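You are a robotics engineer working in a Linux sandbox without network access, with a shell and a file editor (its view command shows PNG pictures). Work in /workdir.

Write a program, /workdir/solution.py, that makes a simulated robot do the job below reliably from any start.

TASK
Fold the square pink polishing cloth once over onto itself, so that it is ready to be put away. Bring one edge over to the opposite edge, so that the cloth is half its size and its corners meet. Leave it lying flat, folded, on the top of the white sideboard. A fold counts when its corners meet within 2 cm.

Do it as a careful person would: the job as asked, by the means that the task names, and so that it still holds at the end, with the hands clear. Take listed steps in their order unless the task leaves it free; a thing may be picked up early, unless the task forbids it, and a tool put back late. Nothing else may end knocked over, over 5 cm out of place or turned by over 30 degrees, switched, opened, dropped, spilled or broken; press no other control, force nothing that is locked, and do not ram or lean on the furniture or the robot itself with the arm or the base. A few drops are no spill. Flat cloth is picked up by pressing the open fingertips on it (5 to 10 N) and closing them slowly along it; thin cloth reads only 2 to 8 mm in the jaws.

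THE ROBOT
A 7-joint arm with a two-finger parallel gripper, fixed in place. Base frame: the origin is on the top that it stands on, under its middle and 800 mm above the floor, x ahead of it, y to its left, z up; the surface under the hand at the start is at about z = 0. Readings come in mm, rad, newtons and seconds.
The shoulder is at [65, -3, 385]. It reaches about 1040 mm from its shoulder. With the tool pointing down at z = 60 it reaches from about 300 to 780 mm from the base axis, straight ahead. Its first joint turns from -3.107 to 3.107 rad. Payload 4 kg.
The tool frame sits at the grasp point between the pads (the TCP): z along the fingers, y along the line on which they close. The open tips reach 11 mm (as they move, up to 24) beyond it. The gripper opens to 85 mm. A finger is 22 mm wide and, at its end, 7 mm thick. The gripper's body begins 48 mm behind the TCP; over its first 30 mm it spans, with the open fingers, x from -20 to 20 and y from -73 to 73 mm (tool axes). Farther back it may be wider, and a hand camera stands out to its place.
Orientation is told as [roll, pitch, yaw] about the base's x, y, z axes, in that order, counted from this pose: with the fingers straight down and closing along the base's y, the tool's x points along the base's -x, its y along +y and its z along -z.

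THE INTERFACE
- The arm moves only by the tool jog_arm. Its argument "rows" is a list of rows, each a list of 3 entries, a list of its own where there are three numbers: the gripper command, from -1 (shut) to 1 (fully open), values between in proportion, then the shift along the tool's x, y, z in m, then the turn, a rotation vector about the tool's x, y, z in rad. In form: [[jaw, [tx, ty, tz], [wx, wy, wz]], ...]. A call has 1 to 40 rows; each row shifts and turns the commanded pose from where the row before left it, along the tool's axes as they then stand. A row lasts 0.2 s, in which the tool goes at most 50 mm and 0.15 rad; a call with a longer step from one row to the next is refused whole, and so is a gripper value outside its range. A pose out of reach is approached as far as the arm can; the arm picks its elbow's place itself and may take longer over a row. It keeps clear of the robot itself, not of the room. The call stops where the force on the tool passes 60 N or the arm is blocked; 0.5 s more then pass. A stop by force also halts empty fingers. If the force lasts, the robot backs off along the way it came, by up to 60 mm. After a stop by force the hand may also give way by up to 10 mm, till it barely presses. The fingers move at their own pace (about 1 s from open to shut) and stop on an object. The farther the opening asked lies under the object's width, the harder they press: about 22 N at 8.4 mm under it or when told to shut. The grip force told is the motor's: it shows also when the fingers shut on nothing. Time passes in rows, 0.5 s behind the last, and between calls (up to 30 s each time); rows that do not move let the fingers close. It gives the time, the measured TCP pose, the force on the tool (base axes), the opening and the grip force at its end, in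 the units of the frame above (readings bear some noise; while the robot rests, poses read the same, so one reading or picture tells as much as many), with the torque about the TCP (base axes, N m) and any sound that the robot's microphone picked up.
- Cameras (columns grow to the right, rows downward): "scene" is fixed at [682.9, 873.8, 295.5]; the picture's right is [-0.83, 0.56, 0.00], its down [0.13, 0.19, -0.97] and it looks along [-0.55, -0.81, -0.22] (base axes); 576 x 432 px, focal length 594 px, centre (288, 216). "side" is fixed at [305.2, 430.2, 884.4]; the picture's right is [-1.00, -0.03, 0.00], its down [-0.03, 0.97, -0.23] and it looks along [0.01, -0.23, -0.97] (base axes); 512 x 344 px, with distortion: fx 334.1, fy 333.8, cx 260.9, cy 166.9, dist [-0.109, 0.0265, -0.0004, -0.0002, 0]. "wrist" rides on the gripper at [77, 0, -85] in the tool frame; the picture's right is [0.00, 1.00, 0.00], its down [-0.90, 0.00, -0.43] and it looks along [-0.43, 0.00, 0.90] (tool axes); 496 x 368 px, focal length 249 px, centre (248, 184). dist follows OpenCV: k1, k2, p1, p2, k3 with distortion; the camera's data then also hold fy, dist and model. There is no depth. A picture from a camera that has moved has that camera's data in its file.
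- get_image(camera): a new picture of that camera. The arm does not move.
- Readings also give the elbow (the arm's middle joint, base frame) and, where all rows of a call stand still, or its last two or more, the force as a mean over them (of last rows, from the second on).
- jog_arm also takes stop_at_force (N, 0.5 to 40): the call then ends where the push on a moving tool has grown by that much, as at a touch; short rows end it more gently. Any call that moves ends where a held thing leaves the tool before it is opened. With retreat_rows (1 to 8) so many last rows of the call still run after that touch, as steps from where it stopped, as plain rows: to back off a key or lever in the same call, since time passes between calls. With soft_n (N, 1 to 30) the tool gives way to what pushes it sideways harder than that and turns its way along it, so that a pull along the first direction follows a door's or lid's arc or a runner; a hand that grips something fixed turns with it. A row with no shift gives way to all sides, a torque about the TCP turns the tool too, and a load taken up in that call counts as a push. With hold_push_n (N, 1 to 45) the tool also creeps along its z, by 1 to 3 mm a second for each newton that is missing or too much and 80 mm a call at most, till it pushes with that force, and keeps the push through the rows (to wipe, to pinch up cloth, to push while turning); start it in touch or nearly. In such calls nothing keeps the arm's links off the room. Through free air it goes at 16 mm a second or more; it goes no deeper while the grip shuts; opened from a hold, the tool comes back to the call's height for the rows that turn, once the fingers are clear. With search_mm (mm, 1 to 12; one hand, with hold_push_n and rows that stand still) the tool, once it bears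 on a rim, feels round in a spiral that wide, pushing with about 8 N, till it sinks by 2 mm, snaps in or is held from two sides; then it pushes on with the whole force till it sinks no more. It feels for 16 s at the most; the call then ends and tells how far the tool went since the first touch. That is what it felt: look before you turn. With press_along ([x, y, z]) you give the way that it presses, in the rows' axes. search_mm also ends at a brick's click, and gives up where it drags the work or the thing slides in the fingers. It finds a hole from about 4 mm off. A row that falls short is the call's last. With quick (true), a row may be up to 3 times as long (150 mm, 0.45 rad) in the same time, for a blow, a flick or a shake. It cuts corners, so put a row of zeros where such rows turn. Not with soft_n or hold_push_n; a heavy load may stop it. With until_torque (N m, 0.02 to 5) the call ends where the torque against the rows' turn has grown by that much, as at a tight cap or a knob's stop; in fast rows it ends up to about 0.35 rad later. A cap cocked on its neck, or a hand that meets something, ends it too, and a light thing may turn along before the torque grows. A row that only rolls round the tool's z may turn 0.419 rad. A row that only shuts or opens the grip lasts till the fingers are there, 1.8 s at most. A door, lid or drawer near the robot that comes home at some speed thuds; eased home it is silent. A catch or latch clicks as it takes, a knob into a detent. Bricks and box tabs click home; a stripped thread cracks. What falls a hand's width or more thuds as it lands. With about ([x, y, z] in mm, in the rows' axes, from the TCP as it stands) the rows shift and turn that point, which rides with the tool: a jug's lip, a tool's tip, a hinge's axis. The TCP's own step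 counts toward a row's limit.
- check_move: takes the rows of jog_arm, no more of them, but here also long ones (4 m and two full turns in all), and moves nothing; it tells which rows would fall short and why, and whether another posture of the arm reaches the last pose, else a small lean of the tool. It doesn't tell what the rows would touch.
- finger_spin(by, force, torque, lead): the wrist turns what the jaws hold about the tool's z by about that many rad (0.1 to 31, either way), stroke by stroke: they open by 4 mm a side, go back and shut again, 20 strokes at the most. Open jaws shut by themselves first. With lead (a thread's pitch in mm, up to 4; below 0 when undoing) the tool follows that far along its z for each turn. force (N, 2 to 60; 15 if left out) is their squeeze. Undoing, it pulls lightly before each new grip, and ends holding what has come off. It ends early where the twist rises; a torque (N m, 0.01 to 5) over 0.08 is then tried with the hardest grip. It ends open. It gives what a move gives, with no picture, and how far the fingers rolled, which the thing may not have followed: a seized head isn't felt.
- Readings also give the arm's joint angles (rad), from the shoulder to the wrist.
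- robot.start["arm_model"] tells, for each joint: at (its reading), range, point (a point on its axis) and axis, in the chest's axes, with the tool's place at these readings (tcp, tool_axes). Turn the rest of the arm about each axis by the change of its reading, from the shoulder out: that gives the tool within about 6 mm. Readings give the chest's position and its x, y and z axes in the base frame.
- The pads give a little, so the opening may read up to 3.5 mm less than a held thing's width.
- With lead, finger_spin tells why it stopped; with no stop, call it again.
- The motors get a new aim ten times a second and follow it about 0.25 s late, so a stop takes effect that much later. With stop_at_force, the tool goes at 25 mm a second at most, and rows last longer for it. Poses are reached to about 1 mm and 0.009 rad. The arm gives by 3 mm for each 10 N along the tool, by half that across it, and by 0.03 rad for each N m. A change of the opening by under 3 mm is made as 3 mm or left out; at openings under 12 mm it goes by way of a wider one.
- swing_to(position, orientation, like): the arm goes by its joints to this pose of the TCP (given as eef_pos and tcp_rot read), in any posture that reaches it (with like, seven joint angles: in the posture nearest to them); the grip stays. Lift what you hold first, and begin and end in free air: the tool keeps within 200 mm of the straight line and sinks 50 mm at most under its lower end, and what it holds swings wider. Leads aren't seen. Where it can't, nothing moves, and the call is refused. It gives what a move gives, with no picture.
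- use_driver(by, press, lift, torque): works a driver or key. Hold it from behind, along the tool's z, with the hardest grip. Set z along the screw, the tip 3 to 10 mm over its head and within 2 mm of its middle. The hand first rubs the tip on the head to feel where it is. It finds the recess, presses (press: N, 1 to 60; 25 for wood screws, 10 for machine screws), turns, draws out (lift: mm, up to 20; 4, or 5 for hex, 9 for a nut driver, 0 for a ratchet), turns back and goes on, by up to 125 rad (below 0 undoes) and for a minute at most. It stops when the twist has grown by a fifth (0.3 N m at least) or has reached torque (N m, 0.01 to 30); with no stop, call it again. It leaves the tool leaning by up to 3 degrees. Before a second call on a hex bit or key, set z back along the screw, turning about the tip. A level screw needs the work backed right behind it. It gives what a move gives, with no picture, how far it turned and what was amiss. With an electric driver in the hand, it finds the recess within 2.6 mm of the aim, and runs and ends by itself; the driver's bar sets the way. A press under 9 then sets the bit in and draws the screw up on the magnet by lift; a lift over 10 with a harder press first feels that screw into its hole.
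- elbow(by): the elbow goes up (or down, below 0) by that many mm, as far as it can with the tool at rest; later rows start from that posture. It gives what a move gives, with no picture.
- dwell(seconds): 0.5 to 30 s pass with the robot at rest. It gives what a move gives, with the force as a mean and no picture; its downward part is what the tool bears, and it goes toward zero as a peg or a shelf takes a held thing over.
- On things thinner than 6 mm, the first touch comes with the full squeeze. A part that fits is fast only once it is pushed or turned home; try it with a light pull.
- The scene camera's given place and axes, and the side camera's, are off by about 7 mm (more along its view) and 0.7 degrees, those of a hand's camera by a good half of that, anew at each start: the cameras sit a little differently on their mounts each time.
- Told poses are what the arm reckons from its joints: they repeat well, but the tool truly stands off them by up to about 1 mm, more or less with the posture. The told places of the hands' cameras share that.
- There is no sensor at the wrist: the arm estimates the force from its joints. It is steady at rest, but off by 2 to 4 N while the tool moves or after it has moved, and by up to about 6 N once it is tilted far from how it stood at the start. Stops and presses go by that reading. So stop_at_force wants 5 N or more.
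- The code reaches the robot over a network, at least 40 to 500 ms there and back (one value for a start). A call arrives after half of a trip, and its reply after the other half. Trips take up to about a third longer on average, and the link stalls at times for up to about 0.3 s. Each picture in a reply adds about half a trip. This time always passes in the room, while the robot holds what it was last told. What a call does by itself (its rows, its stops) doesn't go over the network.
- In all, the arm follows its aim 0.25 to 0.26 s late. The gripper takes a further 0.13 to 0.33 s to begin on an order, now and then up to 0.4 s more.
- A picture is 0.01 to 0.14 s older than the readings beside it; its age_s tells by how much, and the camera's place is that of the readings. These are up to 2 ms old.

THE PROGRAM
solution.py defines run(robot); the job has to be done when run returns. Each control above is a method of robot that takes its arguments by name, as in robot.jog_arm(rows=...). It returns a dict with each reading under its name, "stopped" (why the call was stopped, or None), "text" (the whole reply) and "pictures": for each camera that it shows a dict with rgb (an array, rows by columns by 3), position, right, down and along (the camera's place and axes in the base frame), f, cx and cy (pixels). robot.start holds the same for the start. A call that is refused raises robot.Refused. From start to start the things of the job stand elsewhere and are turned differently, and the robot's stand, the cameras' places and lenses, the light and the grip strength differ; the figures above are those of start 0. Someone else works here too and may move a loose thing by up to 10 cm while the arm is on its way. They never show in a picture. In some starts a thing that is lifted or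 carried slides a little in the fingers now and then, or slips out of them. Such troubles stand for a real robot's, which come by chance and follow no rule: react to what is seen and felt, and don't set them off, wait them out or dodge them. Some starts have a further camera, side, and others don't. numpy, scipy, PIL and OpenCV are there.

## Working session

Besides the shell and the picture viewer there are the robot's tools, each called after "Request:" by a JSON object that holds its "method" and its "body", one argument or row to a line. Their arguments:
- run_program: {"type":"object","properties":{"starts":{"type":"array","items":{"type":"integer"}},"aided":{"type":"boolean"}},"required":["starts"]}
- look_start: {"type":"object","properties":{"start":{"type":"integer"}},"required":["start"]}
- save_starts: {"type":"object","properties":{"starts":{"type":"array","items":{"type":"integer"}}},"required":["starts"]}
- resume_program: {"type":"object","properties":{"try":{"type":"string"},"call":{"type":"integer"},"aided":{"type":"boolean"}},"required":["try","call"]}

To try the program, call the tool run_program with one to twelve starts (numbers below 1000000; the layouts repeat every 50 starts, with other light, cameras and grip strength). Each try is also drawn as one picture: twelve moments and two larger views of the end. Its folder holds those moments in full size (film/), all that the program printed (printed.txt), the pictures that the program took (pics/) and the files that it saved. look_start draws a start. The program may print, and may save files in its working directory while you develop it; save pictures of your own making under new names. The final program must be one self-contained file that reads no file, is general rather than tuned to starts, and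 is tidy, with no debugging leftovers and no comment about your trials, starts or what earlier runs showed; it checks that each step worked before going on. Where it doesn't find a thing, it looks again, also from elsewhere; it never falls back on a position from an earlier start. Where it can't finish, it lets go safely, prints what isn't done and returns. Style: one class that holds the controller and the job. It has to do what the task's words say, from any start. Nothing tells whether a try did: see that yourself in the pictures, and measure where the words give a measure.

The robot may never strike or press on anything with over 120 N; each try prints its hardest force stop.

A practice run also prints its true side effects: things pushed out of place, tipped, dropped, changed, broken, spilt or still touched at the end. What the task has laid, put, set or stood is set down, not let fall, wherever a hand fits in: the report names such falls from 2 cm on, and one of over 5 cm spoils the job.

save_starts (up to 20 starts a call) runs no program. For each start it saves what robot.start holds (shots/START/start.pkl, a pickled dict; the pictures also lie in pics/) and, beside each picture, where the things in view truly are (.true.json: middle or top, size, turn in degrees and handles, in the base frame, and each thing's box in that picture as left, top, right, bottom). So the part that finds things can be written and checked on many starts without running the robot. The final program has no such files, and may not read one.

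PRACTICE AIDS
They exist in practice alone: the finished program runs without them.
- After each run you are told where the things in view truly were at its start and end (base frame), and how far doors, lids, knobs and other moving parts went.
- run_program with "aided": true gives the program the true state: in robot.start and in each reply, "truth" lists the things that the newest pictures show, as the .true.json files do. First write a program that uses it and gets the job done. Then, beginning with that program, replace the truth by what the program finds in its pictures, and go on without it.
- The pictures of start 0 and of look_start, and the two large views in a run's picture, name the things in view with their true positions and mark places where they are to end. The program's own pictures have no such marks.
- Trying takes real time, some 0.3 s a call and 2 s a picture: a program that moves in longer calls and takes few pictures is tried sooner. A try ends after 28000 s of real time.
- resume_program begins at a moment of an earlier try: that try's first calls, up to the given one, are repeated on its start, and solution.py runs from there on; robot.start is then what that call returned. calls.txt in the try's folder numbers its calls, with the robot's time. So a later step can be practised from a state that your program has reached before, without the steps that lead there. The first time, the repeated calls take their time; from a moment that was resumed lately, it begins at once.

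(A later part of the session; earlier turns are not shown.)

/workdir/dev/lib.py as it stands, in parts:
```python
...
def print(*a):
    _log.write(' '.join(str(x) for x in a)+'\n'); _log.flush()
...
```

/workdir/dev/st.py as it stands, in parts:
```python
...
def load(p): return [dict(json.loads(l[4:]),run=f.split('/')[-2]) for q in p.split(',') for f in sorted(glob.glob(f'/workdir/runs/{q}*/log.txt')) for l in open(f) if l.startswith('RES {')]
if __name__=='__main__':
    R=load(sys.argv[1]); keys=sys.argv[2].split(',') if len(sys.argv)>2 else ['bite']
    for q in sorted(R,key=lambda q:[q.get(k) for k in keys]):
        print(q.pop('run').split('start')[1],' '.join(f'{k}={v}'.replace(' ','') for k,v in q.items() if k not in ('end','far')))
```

View /workdir/pics/m.png

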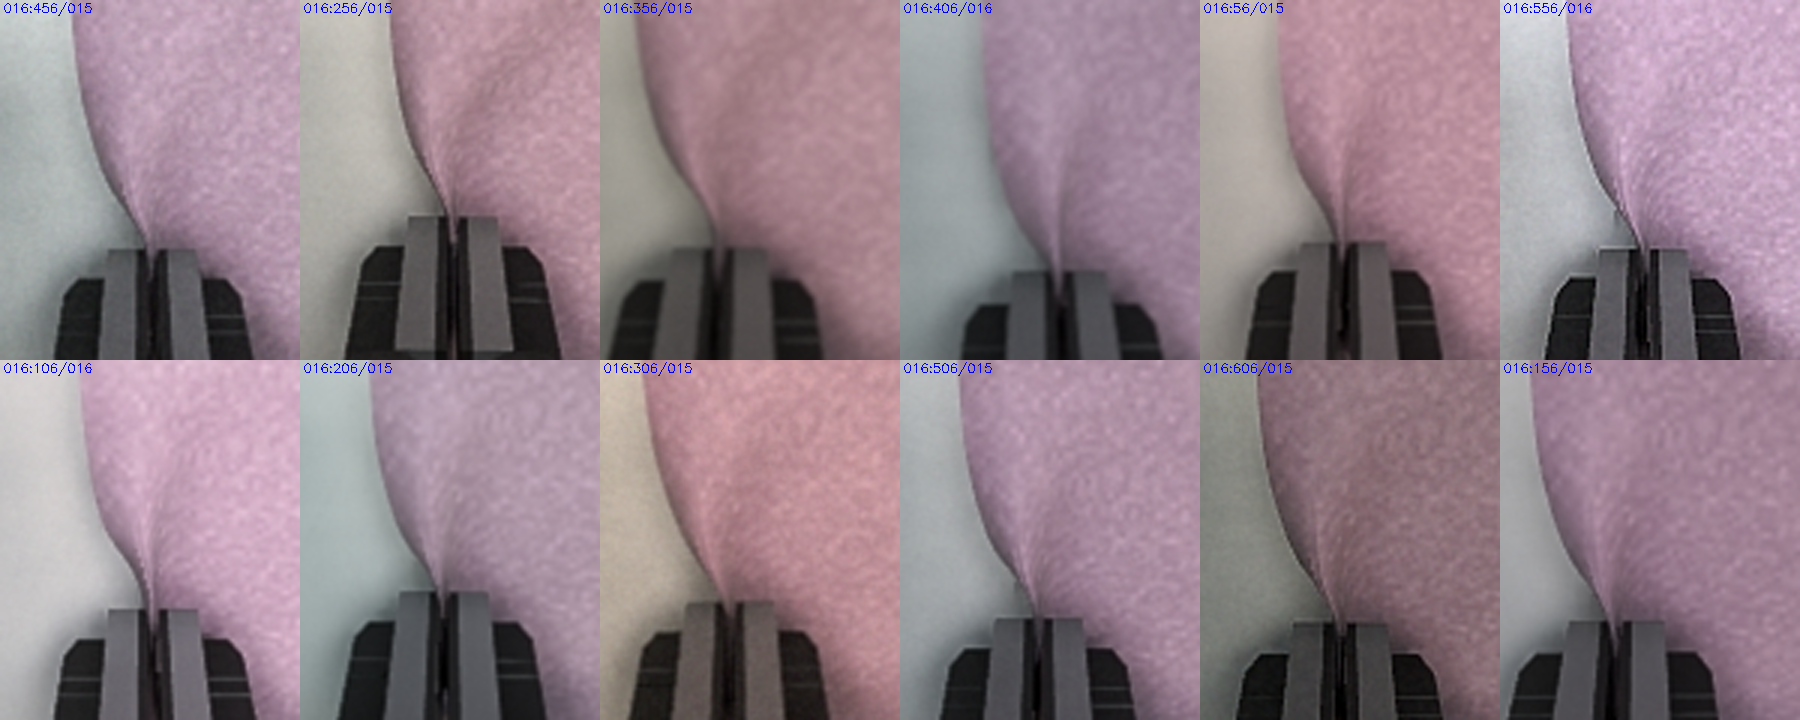

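```bash
cd /workdir; ls; ls dev runs | head -80; cat dev/lib.py
```

```text
dev
pics
runs
shots
solution.py
start0
dev:
an.py
an2.py
e1.py
e10.py
e11.py
e12.py
e13.py
e14.py
e15.py
e2.py
e3.py
e4.py
e5.py
e6.py
e7.py
e8.py
e9.py
lib.py
mont.py
mont2.py
mw.py
st.py

runs:
002_start15
003_start15
004_start15
005_start15
006_start11
006_start15
006_start19
007_start15
008_start11
008_start15
008_start19
009_start11
009_start15
009_start19
009_start9
010_start11
010_start15
010_start19
010_start9
011_start15
012_start0
012_start1
012_start10
012_start11
012_start2
012_start3
012_start4
012_start5
012_start6
012_start7
012_start8
012_start9
013_start7
014_start9
015_start0
015_start10
015_start12
015_start15
015_start3
015_start6
016_start106
016_start156
016_start206
016_start256
016_start306
016_start356
016_start406
016_start456
016_start506
016_start556
016_start56
016_start606
017_start106
017_start156
017_start206
import numpy as np, cv2, json, time
from scipy.spatial.transform import Rotation as Rot
R0=np.diag([-1.,1,-1])
def rmat(rpy): return Rot.from_euler('xyz',rpy).as_matrix()@R0
def down(yd, lean=0.0):
    """tool y along yd (horizontal), tips leaning toward +yd by lean"""
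    y=np.array([yd[0],yd[1],0.]); y/=np.linalg.norm(y); z=np.array([0,0,-1.])
    z2=z*np.cos(lean)+y*np.sin(lean); y2=y*np.cos(lean)-z*np.sin(lean)
    return np.column_stack([np.cross(y2,z2),y2,z2])
def J(mm): return float(np.clip(mm/85*2-1,-1,1))
KEYS={0: [197.7, 374.1, 255.8], 1: [343.1, 300.6, 186.1], 2: [260.0, 480.7, 232.7], 3: [82.9, 419.8, 229.0], 4: [200.7, 514.5, 235.9], 5: [151.6, 521.9, 198.6], 6: [176.7, 513.9, 259.8], 7: [362.6, 72.1, 123.4], 8: [220.5, 521.2, 182.7], 9: [173.9, 451.6, 242.0], 10: [27.6, 443.9, 193.5], 11: [426.8, 163.5, 202.8], 12: [89.5, 466.7, 203.3], 13: [361.7, 72.5, 123.6], 14: [35.5, 462.4, 246.2], 15: [432.2, 259.8, 251.8], 16: [134.7, 525.9, 221.5], 17: [147.3, 469.5, 234.2], 18: [374.0, 42.2, 250.2], 19: [373.0, 47.4, 183.0]}
def which(robot):
    return min(KEYS,key=lambda k:np.linalg.norm(np.array(KEYS[k])-robot.start['eef_pos']))
_log=open('log.txt','w')
def print(*a):
    _log.write(' '.join(str(x) for x in a)+'\n'); _log.flush()
class A:
    def __init__(s,robot):
        s.r=robot; s.last=robot.start; s.jaw=1.0; s.truth=None; s.upd(robot.start,'start')
    def upd(s,o,tag=''):
        t=o.get('truth')
        if t:
            t=t['things'] if isinstance(t,dict) else t
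            for x in t:
                if x['name']=='polishing cloth': s.truth=x
        if 'eef_pos' not in o: return o
        s.last=o; s.p=np.array(o['eef_pos'],float); s.R=rmat(o['tcp_rot'])
        print(tag,'t',o['clock'],'p',o['eef_pos'],'rot',o['tcp_rot'],'F',o['force'],'w',o['width'],'g',o['grasp_force'],'stop',o['stopped'],list(o.get('pictures') or []))
        return o
    def path(s,way,tag='',step=40,rstep=0.13,**kw):
        rows=[];p,R=s.p.copy(),s.R.copy()
        for w in way:
            q,Q=np.array(w[0],float),(R if w[1] is None else w[1]); jaw=w[2] if len(w)>2 and w[2] is not None else s.jaw
            rv=Rot.from_matrix(R.T@Q).as_rotvec()
            n=max(1,int(np.ceil(max(np.linalg.norm(q-p)/step,np.linalg.norm(rv)/rstep)-1e-6)))
            d=(q-p)/n
            for i in range(n):
                rows.append([s.jaw+(jaw-s.jaw)*(i+1)/n,list(R.T@d/1000),list(rv/n)])
                R=R@Rot.from_rotvec(rv/n).as_matrix()
            p=q; s.jaw=jaw
        for i in range(0,len(rows),40):
            o=s.upd(s.r.jog_arm(rows=[[float(a),[float(x) for x in b],[float(x) for x in c]] for a,b,c in rows[i:i+40]],**kw),tag)
            if o['stopped']: break
        return o
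    def go(s,p,R=None,jaw=None,**kw): return s.path([(p,R,jaw)],**kw)
    def still(s,jaws,tag='',**kw):
        s.jaw=jaws[-1]
        return s.upd(s.r.jog_arm(rows=[[float(j),[0,0,0],[0,0,0]] for j in jaws],**kw),tag)
    def pic(s,*cams):
        for c in cams: o=s.upd(s.r.get_image(camera=c),'pic')
        if s.truth: print('   truth',np.array(s.truth['own_corners']).astype(int).tolist(),s.truth['top_z'],s.truth['lies_open'],[k for k in s.truth if k not in ('name','box','own_corners','top_z','lies_open','corners','centre')])
        return o
def P(xy,z): return np.array([xy[0],xy[1],z],float)
def unit(v): v=np.array(v,float); return v/np.linalg.norm(v)
def rot2(v,a): return np.array([v[0]*np.cos(a)-v[1]*np.sin(a),v[0]*np.sin(a)+v[1]*np.cos(a)])
class B(A):
    def frame(s):
        C=np.array(s.truth['own_corners'])[:,:2]; s.c=C.mean(0)
        o=np.argsort(C@[1,1]); near=sorted(o[:2],key=lambda i:C[i]@[-1,1]); far=sorted(o[2:],key=lambda i:C[i]@[-1,1])
        s.idx=dict(nw=near[0],nf=near[1],fw=far[0],ff=far[1])
        s.u=unit(C[far].mean(0)-C[near].mean(0)); s.v=np.array([-s.u[1],s.u[0]])
    def cor(s,n): return np.array(s.truth['own_corners'][s.idx[n]][:2],float)
    def loc(s,p): return np.array([(p[:2]-s.c)@s.u,(p[:2]-s.c)@s.v])
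    def W(s,a,b): return s.c+a*s.u+b*s.v
    def D(s,a,b): return unit(a*s.u+b*s.v)
    def pic(s,*cams):
        for c in cams: o=s.upd(s.r.get_image(camera=c),'pic')
        if hasattr(s,'idx'):
            print('   ',{n:[*s.loc(s.cor(n)).round().astype(int).tolist(),int(s.truth['own_corners'][i][2])] for n,i in s.idx.items()},'top',s.truth['top_z'],'open',s.truth['lies_open'],'gap %.0f %.0f'%(np.linalg.norm(s.cor('nw')-s.cor('fw')),np.linalg.norm(s.cor('nf')-s.cor('ff'))))
        return o
    def look(s,jaw=1.0):
        s.path([(P(s.p,max(s.p[2],90)),None),(P(s.W(0,10),200),down(s.u),jaw)],tag='look'); s.pic('wrist','scene')
    def pinch(s,g,d,W,f=6,n=8,lean=0):
        R=down(d,lean)
        s.path([(P(g,70),R,J(W)),(P(g,36),R)],tag='above'); s.still([J(W)]*2)
        s.go(P(g,0),R,tag='touch',step=4,stop_at_force=5)
        s.still([J(W)]*3+list(np.linspace(J(W),-1,n))+[-1]*3,tag='close',hold_push_n=f)
        s.z0=s.p[2]
TIP=24.5
def T(xy,z,d,lean=0,jaw=None):
    R=down(d,np.radians(lean)); return (P(xy,z)-R[:,2]*TIP,R,jaw)
class C(B):
    """frame: u = wall -> front"""
    def frame2(s):
        s.frame(); i=s.idx; s.idx=dict(nw=i['fw'],nf=i['nw'],fw=i['ff'],ff=i['nf'])
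        s.u,s.v=s.v,-s.u; s.home=s.c+s.u*70; s.c=s.home
    def now(s):
        K={n:s.cor(n) for n in s.idx}; c=sum(K.values())/4
        return c,unit(K['fw']+K['ff']-K['nw']-K['nf'])
    def drag(s):
        c,u=s.now()
        if np.linalg.norm(c-s.home)<28 and u@s.u>0.99: return
        s.path([(P(s.p,70),None),(P(c,70),down(u),J(70)),(P(c,27),None)]); s.still([J(70)]*2); s.go(P(c,0),step=4,stop_at_force=5)
        s.go(P(s.home,s.p[2]),down(s.u),step=10,tag='drag',hold_push_n=5); s.go(P(s.home,80)); s.pic('wrist')
    def grab(s,bite,extra=8,**kw):
        c,u=s.now(); W=bite+extra
        m0=(s.cor('nf')+s.cor('nw'))/2-7.0*u; g=m0+u*(bite-W/2)
        s.pinch(g,u,W,**kw); return g,u
    def gaps(s): return [round(np.linalg.norm(s.cor('nw')-s.cor('fw'))),round(np.linalg.norm(s.cor('nf')-s.cor('ff')))]
    def zs(s): return [int(s.truth['own_corners'][s.idx[n]][2]) for n in ('nw','nf')]
PATHS=dict(
 a=[(8,12,-20),(30,14,-40),(55,14,-40),(80,14,-40)],
 b=[(6,12,-25),(20,14,-50),(55,14,-50),(80,14,-50)],
 c=[(6,16,-25),(20,22,-55),(55,22,-55),(80,18,-55)],
 d=[(0,10,-25),(0,11,-50),(55,11,-50),(80,11,-50)],
 e=[(15,14,-15),(35,16,-35),(50,16,-52),(80,16,-52)],
)
BULGE={frozenset((1,2)):7.5,frozenset((2,3)):7.5,frozenset((3,0)):1.3,frozenset((0,1)):-5}
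class H(C):
    """flip study; edge = own corner pair that is turned toward the robot"""
    def upd(s,o,tag=''):
        o=A.upd(s,o,tag)
        if 'elbow' in o:
            e=o['elbow']; print('      elbow v %.0f z %.0f'%((e[1]-e[0])*.707,e[2]),o['joint angles'])
            if o['stopped'] and 'blocked' in o['stopped']: raise SystemExit('blocked')
        return o
    def setup(s,edge):
        s.frame(); s.u=unit([1,1]); s.v=unit([-1,1]); s.home=s.u*500+s.v*(s.c@s.v+55); s.c=s.home
        q1=np.arctan2(s.home[1],s.home[0]); yaw=-np.pi/4
        s.upd(s.r.swing_to(position=[*map(float,s.home),200.],orientation=[0,0,yaw],like=[q1,0.6,0,1.75,0,0.8,np.pi+yaw-q1]),'swing')
        nf,nw=edge; s.idx=dict(nf=nf,nw=nw,fw=(nw+1)%4,ff=(nw+2)%4); s.bulge=BULGE[frozenset(edge)]
        s.drag()
    def drag(s,force=False):
        for _ in range(5):
            c,u=s.now(); err=np.arctan2(u[0]*s.u[1]-u[1]*s.u[0],u@s.u)
            if np.linalg.norm(c-s.home)<32 and abs(err)<0.12 and not force: return
            force=False; err=np.clip(err,-1.6,1.6); d0=rot2(s.u,-max(err,0)); d1=rot2(d0,err)
            s.path([(P(s.p,70),None),(P(c,70),down(d0),J(70)),(P(c,27),None)]); s.still([J(70)]*2); s.go(P(c,0),step=4,stop_at_force=5)
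            e=s.home+s.u*20
            s.path([(P(e,s.p[2]),down(d1))],step=10,rstep=0.08,tag='drag',hold_push_n=5); s.go(P(e,80)); s.pic('wrist')
    def grab(s,bite,extra=8,**kw):
        c,u=s.now(); W=bite+extra
        m0=(s.cor('nf')+s.cor('nw'))/2-s.bulge*u; g=m0+u*(bite-W/2)
        s.pinch(g,u,W,**kw); return g,u
    def trial(s,name,pa,bite=22,extra=8,n=4,f=6,step=8,rstep=0.13,quick=False):
        s.drag(); g,u=s.grab(bite,extra,n=n,f=f); w=s.last['width']
        s.path([T(g+u*x,h,u,l) for x,h,l in pa],step=step,rstep=rstep,tag='c',**({'quick':True} if quick else {})); s.pic('scene'); G=s.gaps(); Z=s.zs()
        s.path([T(g+u*x,h,u,l) for x,h,l in [(40,22,-20),(0,16,0),(-15,10,20),(-25,6,20)]],step=10,tag='b'); s.still([J(20)]*2); s.go(P(g,80),down(u)); s.pic('scene')
        ok=sum(x<240-pa[-1][0]-12 for x in G)
        print('RES',name,'bite',bite,'n',n,'w',w,'OK',ok,G,Z,'after',s.truth['top_z'],s.truth['lies_open'])
        return ok
PATHS=dict(
 a=[(8,12,-20),(30,14,-40),(80,14,-40)],
 b=[(6,12,-25),(20,14,-50),(80,14,-50)],
 c=[(6,16,-25),(20,22,-55),(55,22,-55),(80,18,-55)],
 e=[(15,14,-15),(35,16,-35),(50,16,-52),(80,16,-52)],
 f=[(-8,14,0),(0,24,-30),(15,26,-55),(50,22,-55),(80,18,-55)],
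 g=[(6,18,-25),(25,28,-60),(55,28,-60),(80,22,-60)],
 h=[(0,20,0),(15,30,-30),(35,30,-55),(55,18,-55),(80,16,-55)],
)
class K(H):
    def setup(s,edge=(1,2),hu=480,dv=45,hz=200.):
        s.frame(); s.u=unit([1,1]); s.v=unit([-1,1]); s.home=s.u*hu+s.v*(s.c@s.v+dv); s.c=s.home
        q1=np.arctan2(s.home[1],s.home[0]); yaw=-np.pi/4
        s.upd(s.r.swing_to(position=[*map(float,s.home),float(hz)],orientation=[0,0,yaw],like=[q1,0.6,0,1.75,0,0.8,np.pi+yaw-q1]),'swing')
        nf,nw=edge; s.idx=dict(nf=nf,nw=nw,fw=(nw+1)%4,ff=(nw+2)%4); s.bulge=BULGE[frozenset(edge)]
        s.pic('wrist'); s.drag()
    def drag(s,force=False):
        for _ in range(4):
            c,u=s.now(); err=np.arctan2(u[0]*s.u[1]-u[1]*s.u[0],u@s.u)
            if np.linalg.norm(c-s.home)<25 and abs(err)<0.15 and not force: return
            force=False; err=np.clip(err,-1.6,1.6); d0=rot2(s.u,-max(err,0)); d1=rot2(d0,err)
            s.path([(P(s.p,max(70,s.p[2])),None),(P(c,70),down(d0),J(70)),(P(c,27),None)]); s.go(P(c,0),step=4,stop_at_force=5)
            e=s.home
            s.path([(P(e,s.p[2]),down(d1))],step=10,rstep=0.08,tag='drag',hold_push_n=5); s.go(P(e,100)); s.pic('wrist')
    def grab(s,bite,extra=8,off=0,yaw=0,**kw):
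        c,u=s.now(); W=bite+extra; v=rot2(u,np.pi/2)
        m0=(s.cor('nf')+s.cor('nw'))/2-s.bulge*u; g=m0+u*(bite-W/2)+v*off
        s.pinch(g,rot2(u,np.radians(yaw)),W,**kw); return g,u
def study(robot,draw,N,edge=(1,2)):
    a=K(robot); k=which(robot); a.setup(edge=edge,hu=490); rng=np.random.default_rng(k+SEED); dirty=0
    def rel(n,g,u):
        d=a.cor(n)-g; return [round(float(d@u)),round(float(d@rot2(u,np.pi/2))),int(a.truth['own_corners'][a.idx[n]][2])]
    for t in range(N):
        q=draw(rng); q.update(k=k,t=t,edge=edge,pre=[a.truth['top_z'],a.truth['lies_open']])
        g,u=a.grab(q['bite'],q['extra'],off=q['off'],yaw=q['yaw'],n=q['n'],f=q['f']); q['w']=a.last['width']; q['gf']=a.last['grasp_force']; q['z0']=a.p[2]
        go=lambda pts,**kw:a.path([T(g+u*x,h,u,l) for x,h,l in pts],**kw)
        L=q['lean']; st=dict(step=q['step'],rstep=q.get('rstep',0.13))
        go([(q['s1'],q['h1'],-L/2),(q['s2'],q['h2'],-L),(38,q['h2'],-L)],**st); a.pic('wrist'); q['A']=[rel('nw',g,u),rel('nf',g,u)]
        go([(60,q['h2'],-L)],**st); a.pic('wrist'); q['B']=[rel('nw',g,u),rel('nf',g,u),rel('fw',g,u),rel('ff',g,u)]
        go([(35,20,-25),(5,16,0),(-15,10,8),(-25,5,8)],step=10); a.still([J(25)]*2); a.go(P(g,80),down(u)); a.pic('wrist'); q['rev']=[a.truth['top_z'],a.truth['lies_open']]
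        a.drag(force=True); q['post']=[a.truth['top_z'],a.truth['lies_open']]
        print('RES',json.dumps(q))
        dirty=dirty+1 if (a.truth['top_z']>9 or a.truth['lies_open']<0.98) else 0
        if dirty>=4: break
def once(robot,draw,after=None):
    import zlib
    rng=np.random.default_rng(zlib.crc32(robot.start['pictures']['scene']['rgb'].tobytes())+SEED); q=draw(rng)
    a=K(robot); a.setup(edge=tuple(q.get('edge',(1,2))),hu=q.get('hu',480),hz=110)
    def rel(n,g,u):
        d=a.cor(n)-g; return [round(float(d@u)),round(float(d@rot2(u,np.pi/2))),int(a.truth['own_corners'][a.idx[n]][2])]
    g,u=a.grab(q['bite'],q.get('extra',8),off=q['off'],yaw=q['yaw'],n=q.get('n',8),f=q.get('f',6)); q['w']=a.last['width']; q['gf']=a.last['grasp_force']; a.pic('wrist')
    go=lambda pts,**kw:a.path([T(g+u*x,h,u,l) for x,h,l in pts],step=q.get('step',8),**kw)
    pa=PP[q.get('path','a')]
    go(pa[0]); a.pic('wrist'); q['A']=[rel('nw',g,u),rel('nf',g,u)]
    go(pa[1]); a.pic('wrist'); q['B']=[rel('nw',g,u),rel('nf',g,u)]
    far=((a.cor('fw')+a.cor('ff'))/2-g)@u+q.get('end',0)
    go([(85,16,-35),(125,16,-20),(175,14,0)]); a.pic('wrist'); go([(far,6,0)])
    a.still([J(30)]*3); a.go(P(a.p,100),jaw=-1); a.pic('wrist')
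    q['far']=round(far); q['d']=[(np.array(rel(n,g,u))-rel(m,g,u))[:2].tolist() for n,m in (('nw','fw'),('nf','ff'))]; q['top']=a.truth['top_z']
    if after: after(a,q,g,u,far)
    a.go(P(a.home,100)); print('RES',json.dumps(q))
PP=dict(a=([(8,12,-20),(30,14,-40)],[(55,14,-40)]))
def TT(g,u,s,l,h,lean,yaw=0,tilt=0):
    u3=np.array([*u,0]); R=Rot.from_rotvec([0,0,np.radians(yaw)]).as_matrix()@Rot.from_rotvec(u3*np.radians(tilt)).as_matrix()@down(u,-np.radians(lean))
    return (P(g+u*s+rot2(u,np.pi/2)*l,h)-R[:,2]*TIP,R)
def wide(robot,draw,N,edge=(1,2)):
    import zlib
    rng=np.random.default_rng(zlib.crc32(robot.start['pictures']['scene']['rgb'].tobytes())+SEED)
    a=K(robot); k=which(robot); a.setup(edge=edge,hu=480,hz=110); dirty=0
    def rel(n,g,u):
        d=a.cor(n)-g; return [round(float(d@u)),round(float(d@rot2(u,np.pi/2))),int(a.truth['own_corners'][a.idx[n]][2])]
    for t in range(N):
        q=draw(rng); q.update(k=k,t=t,pre=[a.truth['top_z'],a.truth['lies_open']])
        g,u=a.grab(q['bite'],q.get('extra',8),off=q['off'],n=q.get('n',6),f=q.get('f',7)); q['w']=a.last['width']
        go=lambda pts,**kw:a.path([TT(g,u,*p) for p in pts],**kw)
        go(q['way'],step=8); a.pic('wrist'); q['A']=[rel('nw',g,u),rel('nf',g,u)]
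        go([(25,0,20,25),(5,0,16,0),(-15,0,10,-8),(-25,0,5,-8)],step=10); a.still([J(25)]*2); a.go(P(g,60),down(u)); a.pic('wrist')
        a.drag(force=True)
        print('RES',json.dumps(q))
        dirty=dirty+1 if (a.truth['top_z']>14 or a.truth['lies_open']<0.97) else 0
        if dirty>=3: break
_down=down
class Wf(K):
    """fold from the back toward the front, camera on the far side"""
    def setup(s,edge=(2,3),dv=25,hz=110.,hu=None):
        global down
        down=lambda yd,lean=0.0:_down(yd,lean)@np.diag([-1.,-1,1])
        s.frame(); U=unit([1,1]); s.u=unit([-1,1]); s.v=-U; s.home=s.c+s.u*dv
        if hu: s.home=s.home+U*(hu-s.home@U)
        s.c=s.home
        q1=np.arctan2(s.home[1],s.home[0]); yaw=-3*np.pi/4
        s.upd(s.r.swing_to(position=[*map(float,s.home),float(hz)],orientation=[0,0,yaw],like=[q1,0.6,0,1.75,0,0.8,np.pi+yaw-q1]),'swing')
        nf,nw=edge; s.idx=dict(nf=nf,nw=nw,fw=(nw+1)%4,ff=(nw+2)%4); s.bulge=BULGE[frozenset(edge)]
        s.pic('wrist'); s.drag()
def wide2(robot,draw,N,edge=(2,3)):
    import zlib
    rng=np.random.default_rng(zlib.crc32(robot.start['pictures']['scene']['rgb'].tobytes())+SEED)
    a=Wf(robot); k=which(robot); a.setup(edge=edge,dv=50); dirty=0
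    def rel(n,g,u):
        d=a.cor(n)-g; return [round(float(d@u)),-round(float(d@rot2(u,np.pi/2))),int(a.truth['own_corners'][a.idx[n]][2])]
    for t in range(N):
        q=draw(rng); q.update(k=k,t=t,pre=[a.truth['top_z'],a.truth['lies_open']])
        g,u=a.grab(q['bite'],q.get('extra',8),off=-q['off'],n=q.get('n',6),f=q.get('f',7)); q['w']=a.last['width']
        go=lambda pts,**kw:a.path([TT(g,u,*(np.array(list(p)+[0,0])[:6]*[1,-1,1,1,-1,-1])) for p in pts],**kw)
        go(q['way'],step=8); a.pic('wrist'); q['A']=[rel('nf',g,u),rel('nw',g,u)]
        go([(25,0,20,25),(5,0,16,0),(-15,0,10,-8),(-25,0,5,-8)],step=10); a.still([J(25)]*2); a.go(P(g,60),down(u)); a.pic('wrist')
        a.drag(force=True)
        print('RES',json.dumps(q))
        dirty=dirty+1 if (a.truth['top_z']>14 or a.truth['lies_open']<0.97) else 0
        if dirty>=3: break
def small(robot,draw,N,edge=(1,2),hu=565,dv=80):
    import zlib
    rng=np.random.default_rng(zlib.crc32(robot.start['pictures']['scene']['rgb'].tobytes())+SEED)
    a=K(robot); a.setup(edge=edge,hu=hu,dv=dv,hz=110)
    def rel(n,g,u):
        d=a.cor(n)-g; return [round(float(d@u)),round(float(d@rot2(u,np.pi/2))),int(a.truth['own_corners'][a.idx[n]][2])]
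    bite=round(rng.uniform(20,23),1); off=round(rng.uniform(-4,4),1)
    g,u=a.grab(bite,8,off=off,n=8,f=6); w=a.last['width']; a.pic('wrist')
    for t in range(N):
        q=draw(rng,t); u=unit(rot2(a.cor('ff')-a.cor('fw'),-np.pi/2)); q.update(t=t,bite=bite,off=off,w=w,pre=[rel('nw',g,u),rel('nf',g,u),a.truth['top_z']])
        go=lambda pts,**kw:a.path([TT(g,u,*p) for p in pts],step=8,**kw)
        go(q['way']); a.pic('wrist'); q['A']=[rel('nw',g,u),rel('nf',g,u)]; q['far']=rel('ff',g,u)[0]
        go(q['way'][-2::-1]+[(0,0,1.5,0)]); a.pic('wrist')
        print('RES',json.dumps(q))
        if a.last['elbow'][1]-a.last['elbow'][0]<-130: a.upd(a.r.elbow(by=100),'elbow')
    a.still([J(25)]*2); a.go(P(g,60),down(u))
```

```bash
cd /workdir; cat dev/e13.py; cat dev/st.py; cat dev/mw.py; cat dev/e6.py
```

```text
SEED=1
def draw(r):
    U=lambda a,b:round(float(r.uniform(a,b)),1)
    return dict(bite=U(19,25),off=U(-5,5),yaw=U(-2,2),end=-6)
def after(a,q,g,u,far):
    def pat(x,y,f):
        p=g+u*x+rot2(u,np.pi/2)*y
        a.path([(P(a.p,max(a.p[2],55)),None),(P(p,55),down(u),-1),(P(p,42),None)]); a.go(P(p,0),step=4,stop_at_force=f); a.go(P(p,55),step=8)
    pat(far-3,0,6); a.go(P(g+u*far,100)); a.pic('wrist'); q['top2']=a.truth['top_z']; q['g2']=a.gaps()
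    for y in (0,-50,-100,50,100): pat(far-104,y,6)
    a.go(P(g+u*(far-60),100)); a.pic('wrist'); q['top3']=a.truth['top_z']; q['g3']=a.gaps()
def run(robot): once(robot,draw,after)
import sys,glob,json,numpy as np
def load(p): return [dict(json.loads(l[4:]),run=f.split('/')[-2]) for q in p.split(',') for f in sorted(glob.glob(f'/workdir/runs/{q}*/log.txt')) for l in open(f) if l.startswith('RES {')]
if __name__=='__main__':
    R=load(sys.argv[1]); keys=sys.argv[2].split(',') if len(sys.argv)>2 else ['bite']
    for q in sorted(R,key=lambda q:[q.get(k) for k in keys]):
        print(q.pop('run').split('start')[1],' '.join(f'{k}={v}'.replace(' ','') for k,v in q.items() if k not in ('end','far')))
import sys,glob,cv2,numpy as np,os
# mw.py prefixes cam x0,y0,x1,y1 scale cols
runs=sum([sorted(glob.glob(f'/workdir/runs/{p}*')) for p in sys.argv[1].split(',')],[]); cam=sys.argv[2]
box=[int(x) for x in sys.argv[3].split(',')] if len(sys.argv)>3 and sys.argv[3]!='-' else None; sc=float(sys.argv[4]) if len(sys.argv)>4 else 1; cols=int(sys.argv[5]) if len(sys.argv)>5 else 6
LO=int(os.environ.get('LO',1)); HI=int(os.environ.get('HI',9999)); ims=[]
for r in runs:
    fs=[f for f in sorted(glob.glob(r+f'/pics/*{cam}.png')) if LO<=int(os.path.basename(f).split('_')[0])<=HI]
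    if os.environ.get('IDX'): fs=[fs[int(i)] for i in os.environ['IDX'].split(',') if -len(fs)<=int(i)<len(fs)]
    for f in fs:
        im=cv2.imread(f)
        if box: im=im[box[1]:box[3],box[0]:box[2]]
        im=cv2.resize(im,None,fx=sc,fy=sc,interpolation=cv2.INTER_AREA if sc<1 else cv2.INTER_CUBIC)
        cv2.putText(im,os.path.basename(r).replace('_start',':')+'/'+os.path.basename(f)[:3],(3,12),0,0.42,(255,0,0),1); ims.append(im)
while len(ims)%cols and len(ims)>cols: ims.append(ims[0]*0)
cv2.imwrite('/workdir/pics/m.png',np.vstack([np.hstack(ims[i:i+cols]) for i in range(0,len(ims),cols)]))
def plain(a,bite,plan):
    u=a.u; W=bite+8
    m0=(a.cor('nf')+a.cor('nw'))/2-7.5*u; g=m0+u*(bite-W/2)
    a.pinch(g,u,W); a.pic('wrist')
    for s,h,l in plan:
        a.path([T(g+u*s,h,u,l)],step=8,tag='c'); a.pic('scene')
    a.still([J(30)]*4,tag='open'); a.look()
def overhang(a,top,plan):
    n=unit([-1,1]); t=unit([1,1]); edge=np.array(top)@n+204
    # drag
    g=a.c; R=down(a.u); a.path([(P(g,70),R,J(70)),(P(g,33),R)]); a.still([J(70)]*2); a.go(P(g,0),step=4,stop_at_force=5); a.still([J(70)]*3,hold_push_n=5,tag='press')
    half=(a.cor('nf')+a.cor('ff'))/2-a.c; half=np.linalg.norm(half)-5
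    g2=g+n*(edge+24-half-g@n)
    a.go(P(g2,a.p[2]),down(t),step=10,tag='drag',hold_push_n=5); a.go(P(g2,80)); a.pic('wrist','scene')
    m=(a.cor('nf')+a.cor('ff'))/2; print('overhang',m@n-5-edge); e=m+n*(edge-m@n)
    d=-n
    a.idx=dict(nw=a.idx['nf'],fw=a.idx['nw'],nf=a.idx['ff'],ff=a.idx['fw'])
    a.path([T(e+n*40,70,d,45,J(50)),T(e+n*25,25,d,45),T(e+n*5,5,d,45)],tag='at'); a.pic('wrist','scene')
    a.still(list(np.linspace(J(50),-1,6))+[-1]*3,tag='close'); a.pic('wrist','scene')
    for s,h,l in plan:
        a.path([T(e+d*s,h,d,l)],step=8,tag='c'); a.pic('scene')
    a.still([J(30)]*4,tag='open'); a.path([(P(a.p,100),None)]); a.c=a.c+n*120; a.look()
def run(robot):
    a=B(robot); a.frame(); k=which(robot)
    if k==15: plain(a,22,[(8,12,-20),(30,14,-40),(55,14,-40),(85,16,-35),(125,16,-20),(175,14,0),(222,6,0)])
    if k==11: plain(a,18,[(8,10,0),(30,10,0),(55,10,0),(85,10,0),(125,10,0),(175,10,0),(226,6,0)])
    if k==19: overhang(a,[406,301],[(5,15,0),(30,20,-20),(60,22,-30),(100,22,-30),(150,20,-20),(200,8,-20)])
```

```bash
cd /workdir; python3 dev/st.py 012,016 off | cut -c1-260; python3 - <<'E'
import pickle,numpy as np
for k in range(20):
    s=pickle.load(open(f'/workdir/shots/{k}/start.pkl','rb'))
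    o=[]
    for c in ('scene','side'):
        if c in s['pictures']:
            p=np.array(s['pictures'][c]['position']); o.append((c,int((p[0]+p[1])*.707),int((p[1]-p[0])*.707),int(p[2]),int(s['pictures'][c]['f']),s['pictures'][c]['rgb'].shape[:2]))
    print(k,o)
E
```

```text
606 bite=22.8 off=-4.2 yaw=0.2 w=2.1 gf=9.9 A=[[3,-108,37],[2,116,33]] B=[[73,-112,4],[75,115,2]] d=[[7,3],[-10,-4]] top=25.0 top2=23.0 g2=[6,9] top3=11.0 g3=[8,3]
206 bite=23.3 off=-3.8 yaw=1.0 w=1.6 gf=40.1 A=[[2,-109,36],[2,115,33]] B=[[75,-111,6],[76,116,2]] d=[[8,4],[2,-3]] top=16.0 top2=15.0 g2=[9,3] top3=11.0 g3=[10,1]
556 bite=21.3 off=-3.6 yaw=-0.6 w=2.1 gf=7.7 A=[[6,-110,36],[-6,113,25]] B=[[77,-110,4],[70,116,8]] d=[[8,2],[-7,-2]] top=21.0 top2=18.0 g2=[8,5] top3=11.0 g3=[9,3]
306 bite=22.2 off=-2.7 yaw=-0.7 w=1.6 gf=21.9 A=[[8,-111,38],[0,115,30]] B=[[76,-112,4],[73,113,2]] d=[[8,3],[-6,-2]] top=21.0 top2=19.0 g2=[9,5] top3=11.0 g3=[10,3]
156 bite=21.4 off=-2.3 yaw=1.6 w=1.5 gf=28.0 A=[[1,-109,34],[0,113,32]] B=[[80,-111,4],[74,115,2]] d=[[6,1],[-15,-5]] top=27.0 top2=26.0 g2=[7,13] top3=11.0 g3=[6,4]
356 bite=22.6 off=-0.6 yaw=-0.9 w=1.5 gf=44.0 A=[[1,-112,36],[-11,101,1]] B=[[72,-116,6],[-6,85,1]] d=[[6,1],[-85,-62]] top=17.0 top2=17.0 g2=[6,104] top3=17.0 g3=[6,105]
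406 bite=19.8 off=-0.1 yaw=0.6 w=1.6 gf=43.0 A=[[3,-111,37],[5,113,35]] B=[[76,-113,4],[75,112,2]] d=[[7,3],[-3,-3]] top=18.0 top2=15.0 g2=[8,2] top3=10.0 g3=[8,2]
106 bite=19.5 off=0.1 yaw=0.2 w=1.7 gf=30.4 A=[[4,-111,38],[1,112,31]] B=[[74,-115,5],[77,108,2]] d=[[7,3],[1,-3]] top=16.0 top2=15.0 g2=[7,3] top3=10.0 g3=[9,1]
56 bite=21.1 off=0.3 yaw=2.0 w=1.9 gf=19.9 A=[[0,-113,35],[4,111,37]] B=[[80,-112,4],[71,112,2]] d=[[4,1],[0,-5]] top=17.0 top2=16.0 g2=[4,6] top3=10.0 g3=[7,3]
256 bite=20.1 off=3.1 yaw=0.8 w=1.7 gf=29.0 A=[[4,-119,34],[-12,97,1]] B=[[76,-119,4],[-6,80,1]] d=[[5,-1],[-86,-63]] top=17.0 top2=17.0 g2=[4,107] top3=17.0 g3=[4,107]
456 bite=19.5 off=3.3 yaw=-1.9 w=2.0 gf=9.2 A=[[7,-118,36],[-11,99,1]] B=[[73,-119,4],[-5,81,1]] d=[[7,2],[-86,-60]] top=17.0 top2=17.0 g2=[7,105] top3=17.0 g3=[9,107]
506 bite=23.8 off=3.8 yaw=0.9 w=1.7 gf=44.2 A=[[-3,-115,34],[0,107,32]] B=[[73,-119,4],[77,107,2]] d=[[9,2],[5,-3]] top=15.0 top2=15.0 g2=[9,5] top3=13.0 g3=[9,3]
0 [('scene', 1100, 134, 295, 593, (432, 576)), ('side', 519, 88, 884, 334, (344, 512))]
1 [('scene', 15, 516, 437, 593, (432, 576)), ('side', 358, -96, 892, 307, (344, 512))]
2 [('scene', 814, 659, 285, 593, (432, 576)), ('side', 749, 59, 845, 339, (344, 512))]
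3 [('scene', 35, 682, 372, 593, (432, 576)), ('side', 478, -99, 888, 423, (344, 512))]
4 [('scene', 345, 744, 405, 593, (432, 576)), ('side', 609, -176, 851, 429, (344, 512))]
5 [('scene', 1228, 39, 272, 593, (432, 576)), ('side', 504, -4, 910, 425, (344, 512))]
6 [('scene', 1128, 277, 322, 593, (432, 576)), ('side', 692, -64, 853, 424, (344, 512))]
7 [('scene', 1123, 254, 262, 593, (432, 576)), ('side', 336, 319, 1204, 429, (344, 512))]
8 [('scene', 1184, -6, 401, 593, (432, 576)), ('side', 353, -135, 876, 327, (344, 512))]
9 [('scene', 555, 759, 284, 593, (432, 576)), ('side', 681, 19, 872, 332, (344, 512))]
10 [('scene', 1350, 565, 560, 593, (432, 576)), ('side', 450, 15, 924, 380, (344, 512))]
11 [('scene', 478, 755, 263, 593, (432, 576)), ('side', 739, -14, 862, 397, (344, 512))]
12 [('scene', 1071, 411, 369, 593, (432, 576)), ('side', 677, 214, 859, 351, (344, 512))]
13 [('scene', 1094, 292, 321, 593, (432, 576)), ('side', 403, -90, 915, 429, (344, 512))]
14 [('scene', 1119, 264, 447, 593, (432, 576)), ('side', 630, 284, 872, 365, (344, 512))]
15 [('scene', 420, 690, 430, 593, (432, 576)), ('side', 248, 386, 1174, 429, (344, 512))]
16 [('scene', 1157, 391, 305, 593, (432, 576)), ('side', 470, -45, 915, 408, (344, 512))]
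17 [('scene', 62, 685, 314, 593, (432, 576)), ('side', 498, -73, 896, 429, (344, 512))]
18 [('scene', 1159, 257, 330, 593, (432, 576)), ('side', 244, 250, 1207, 429, (344, 512))]
19 [('scene', 414, 711, 274, 593, (432, 576)), ('side', 177, 87, 869, 429, (344, 512))]
```

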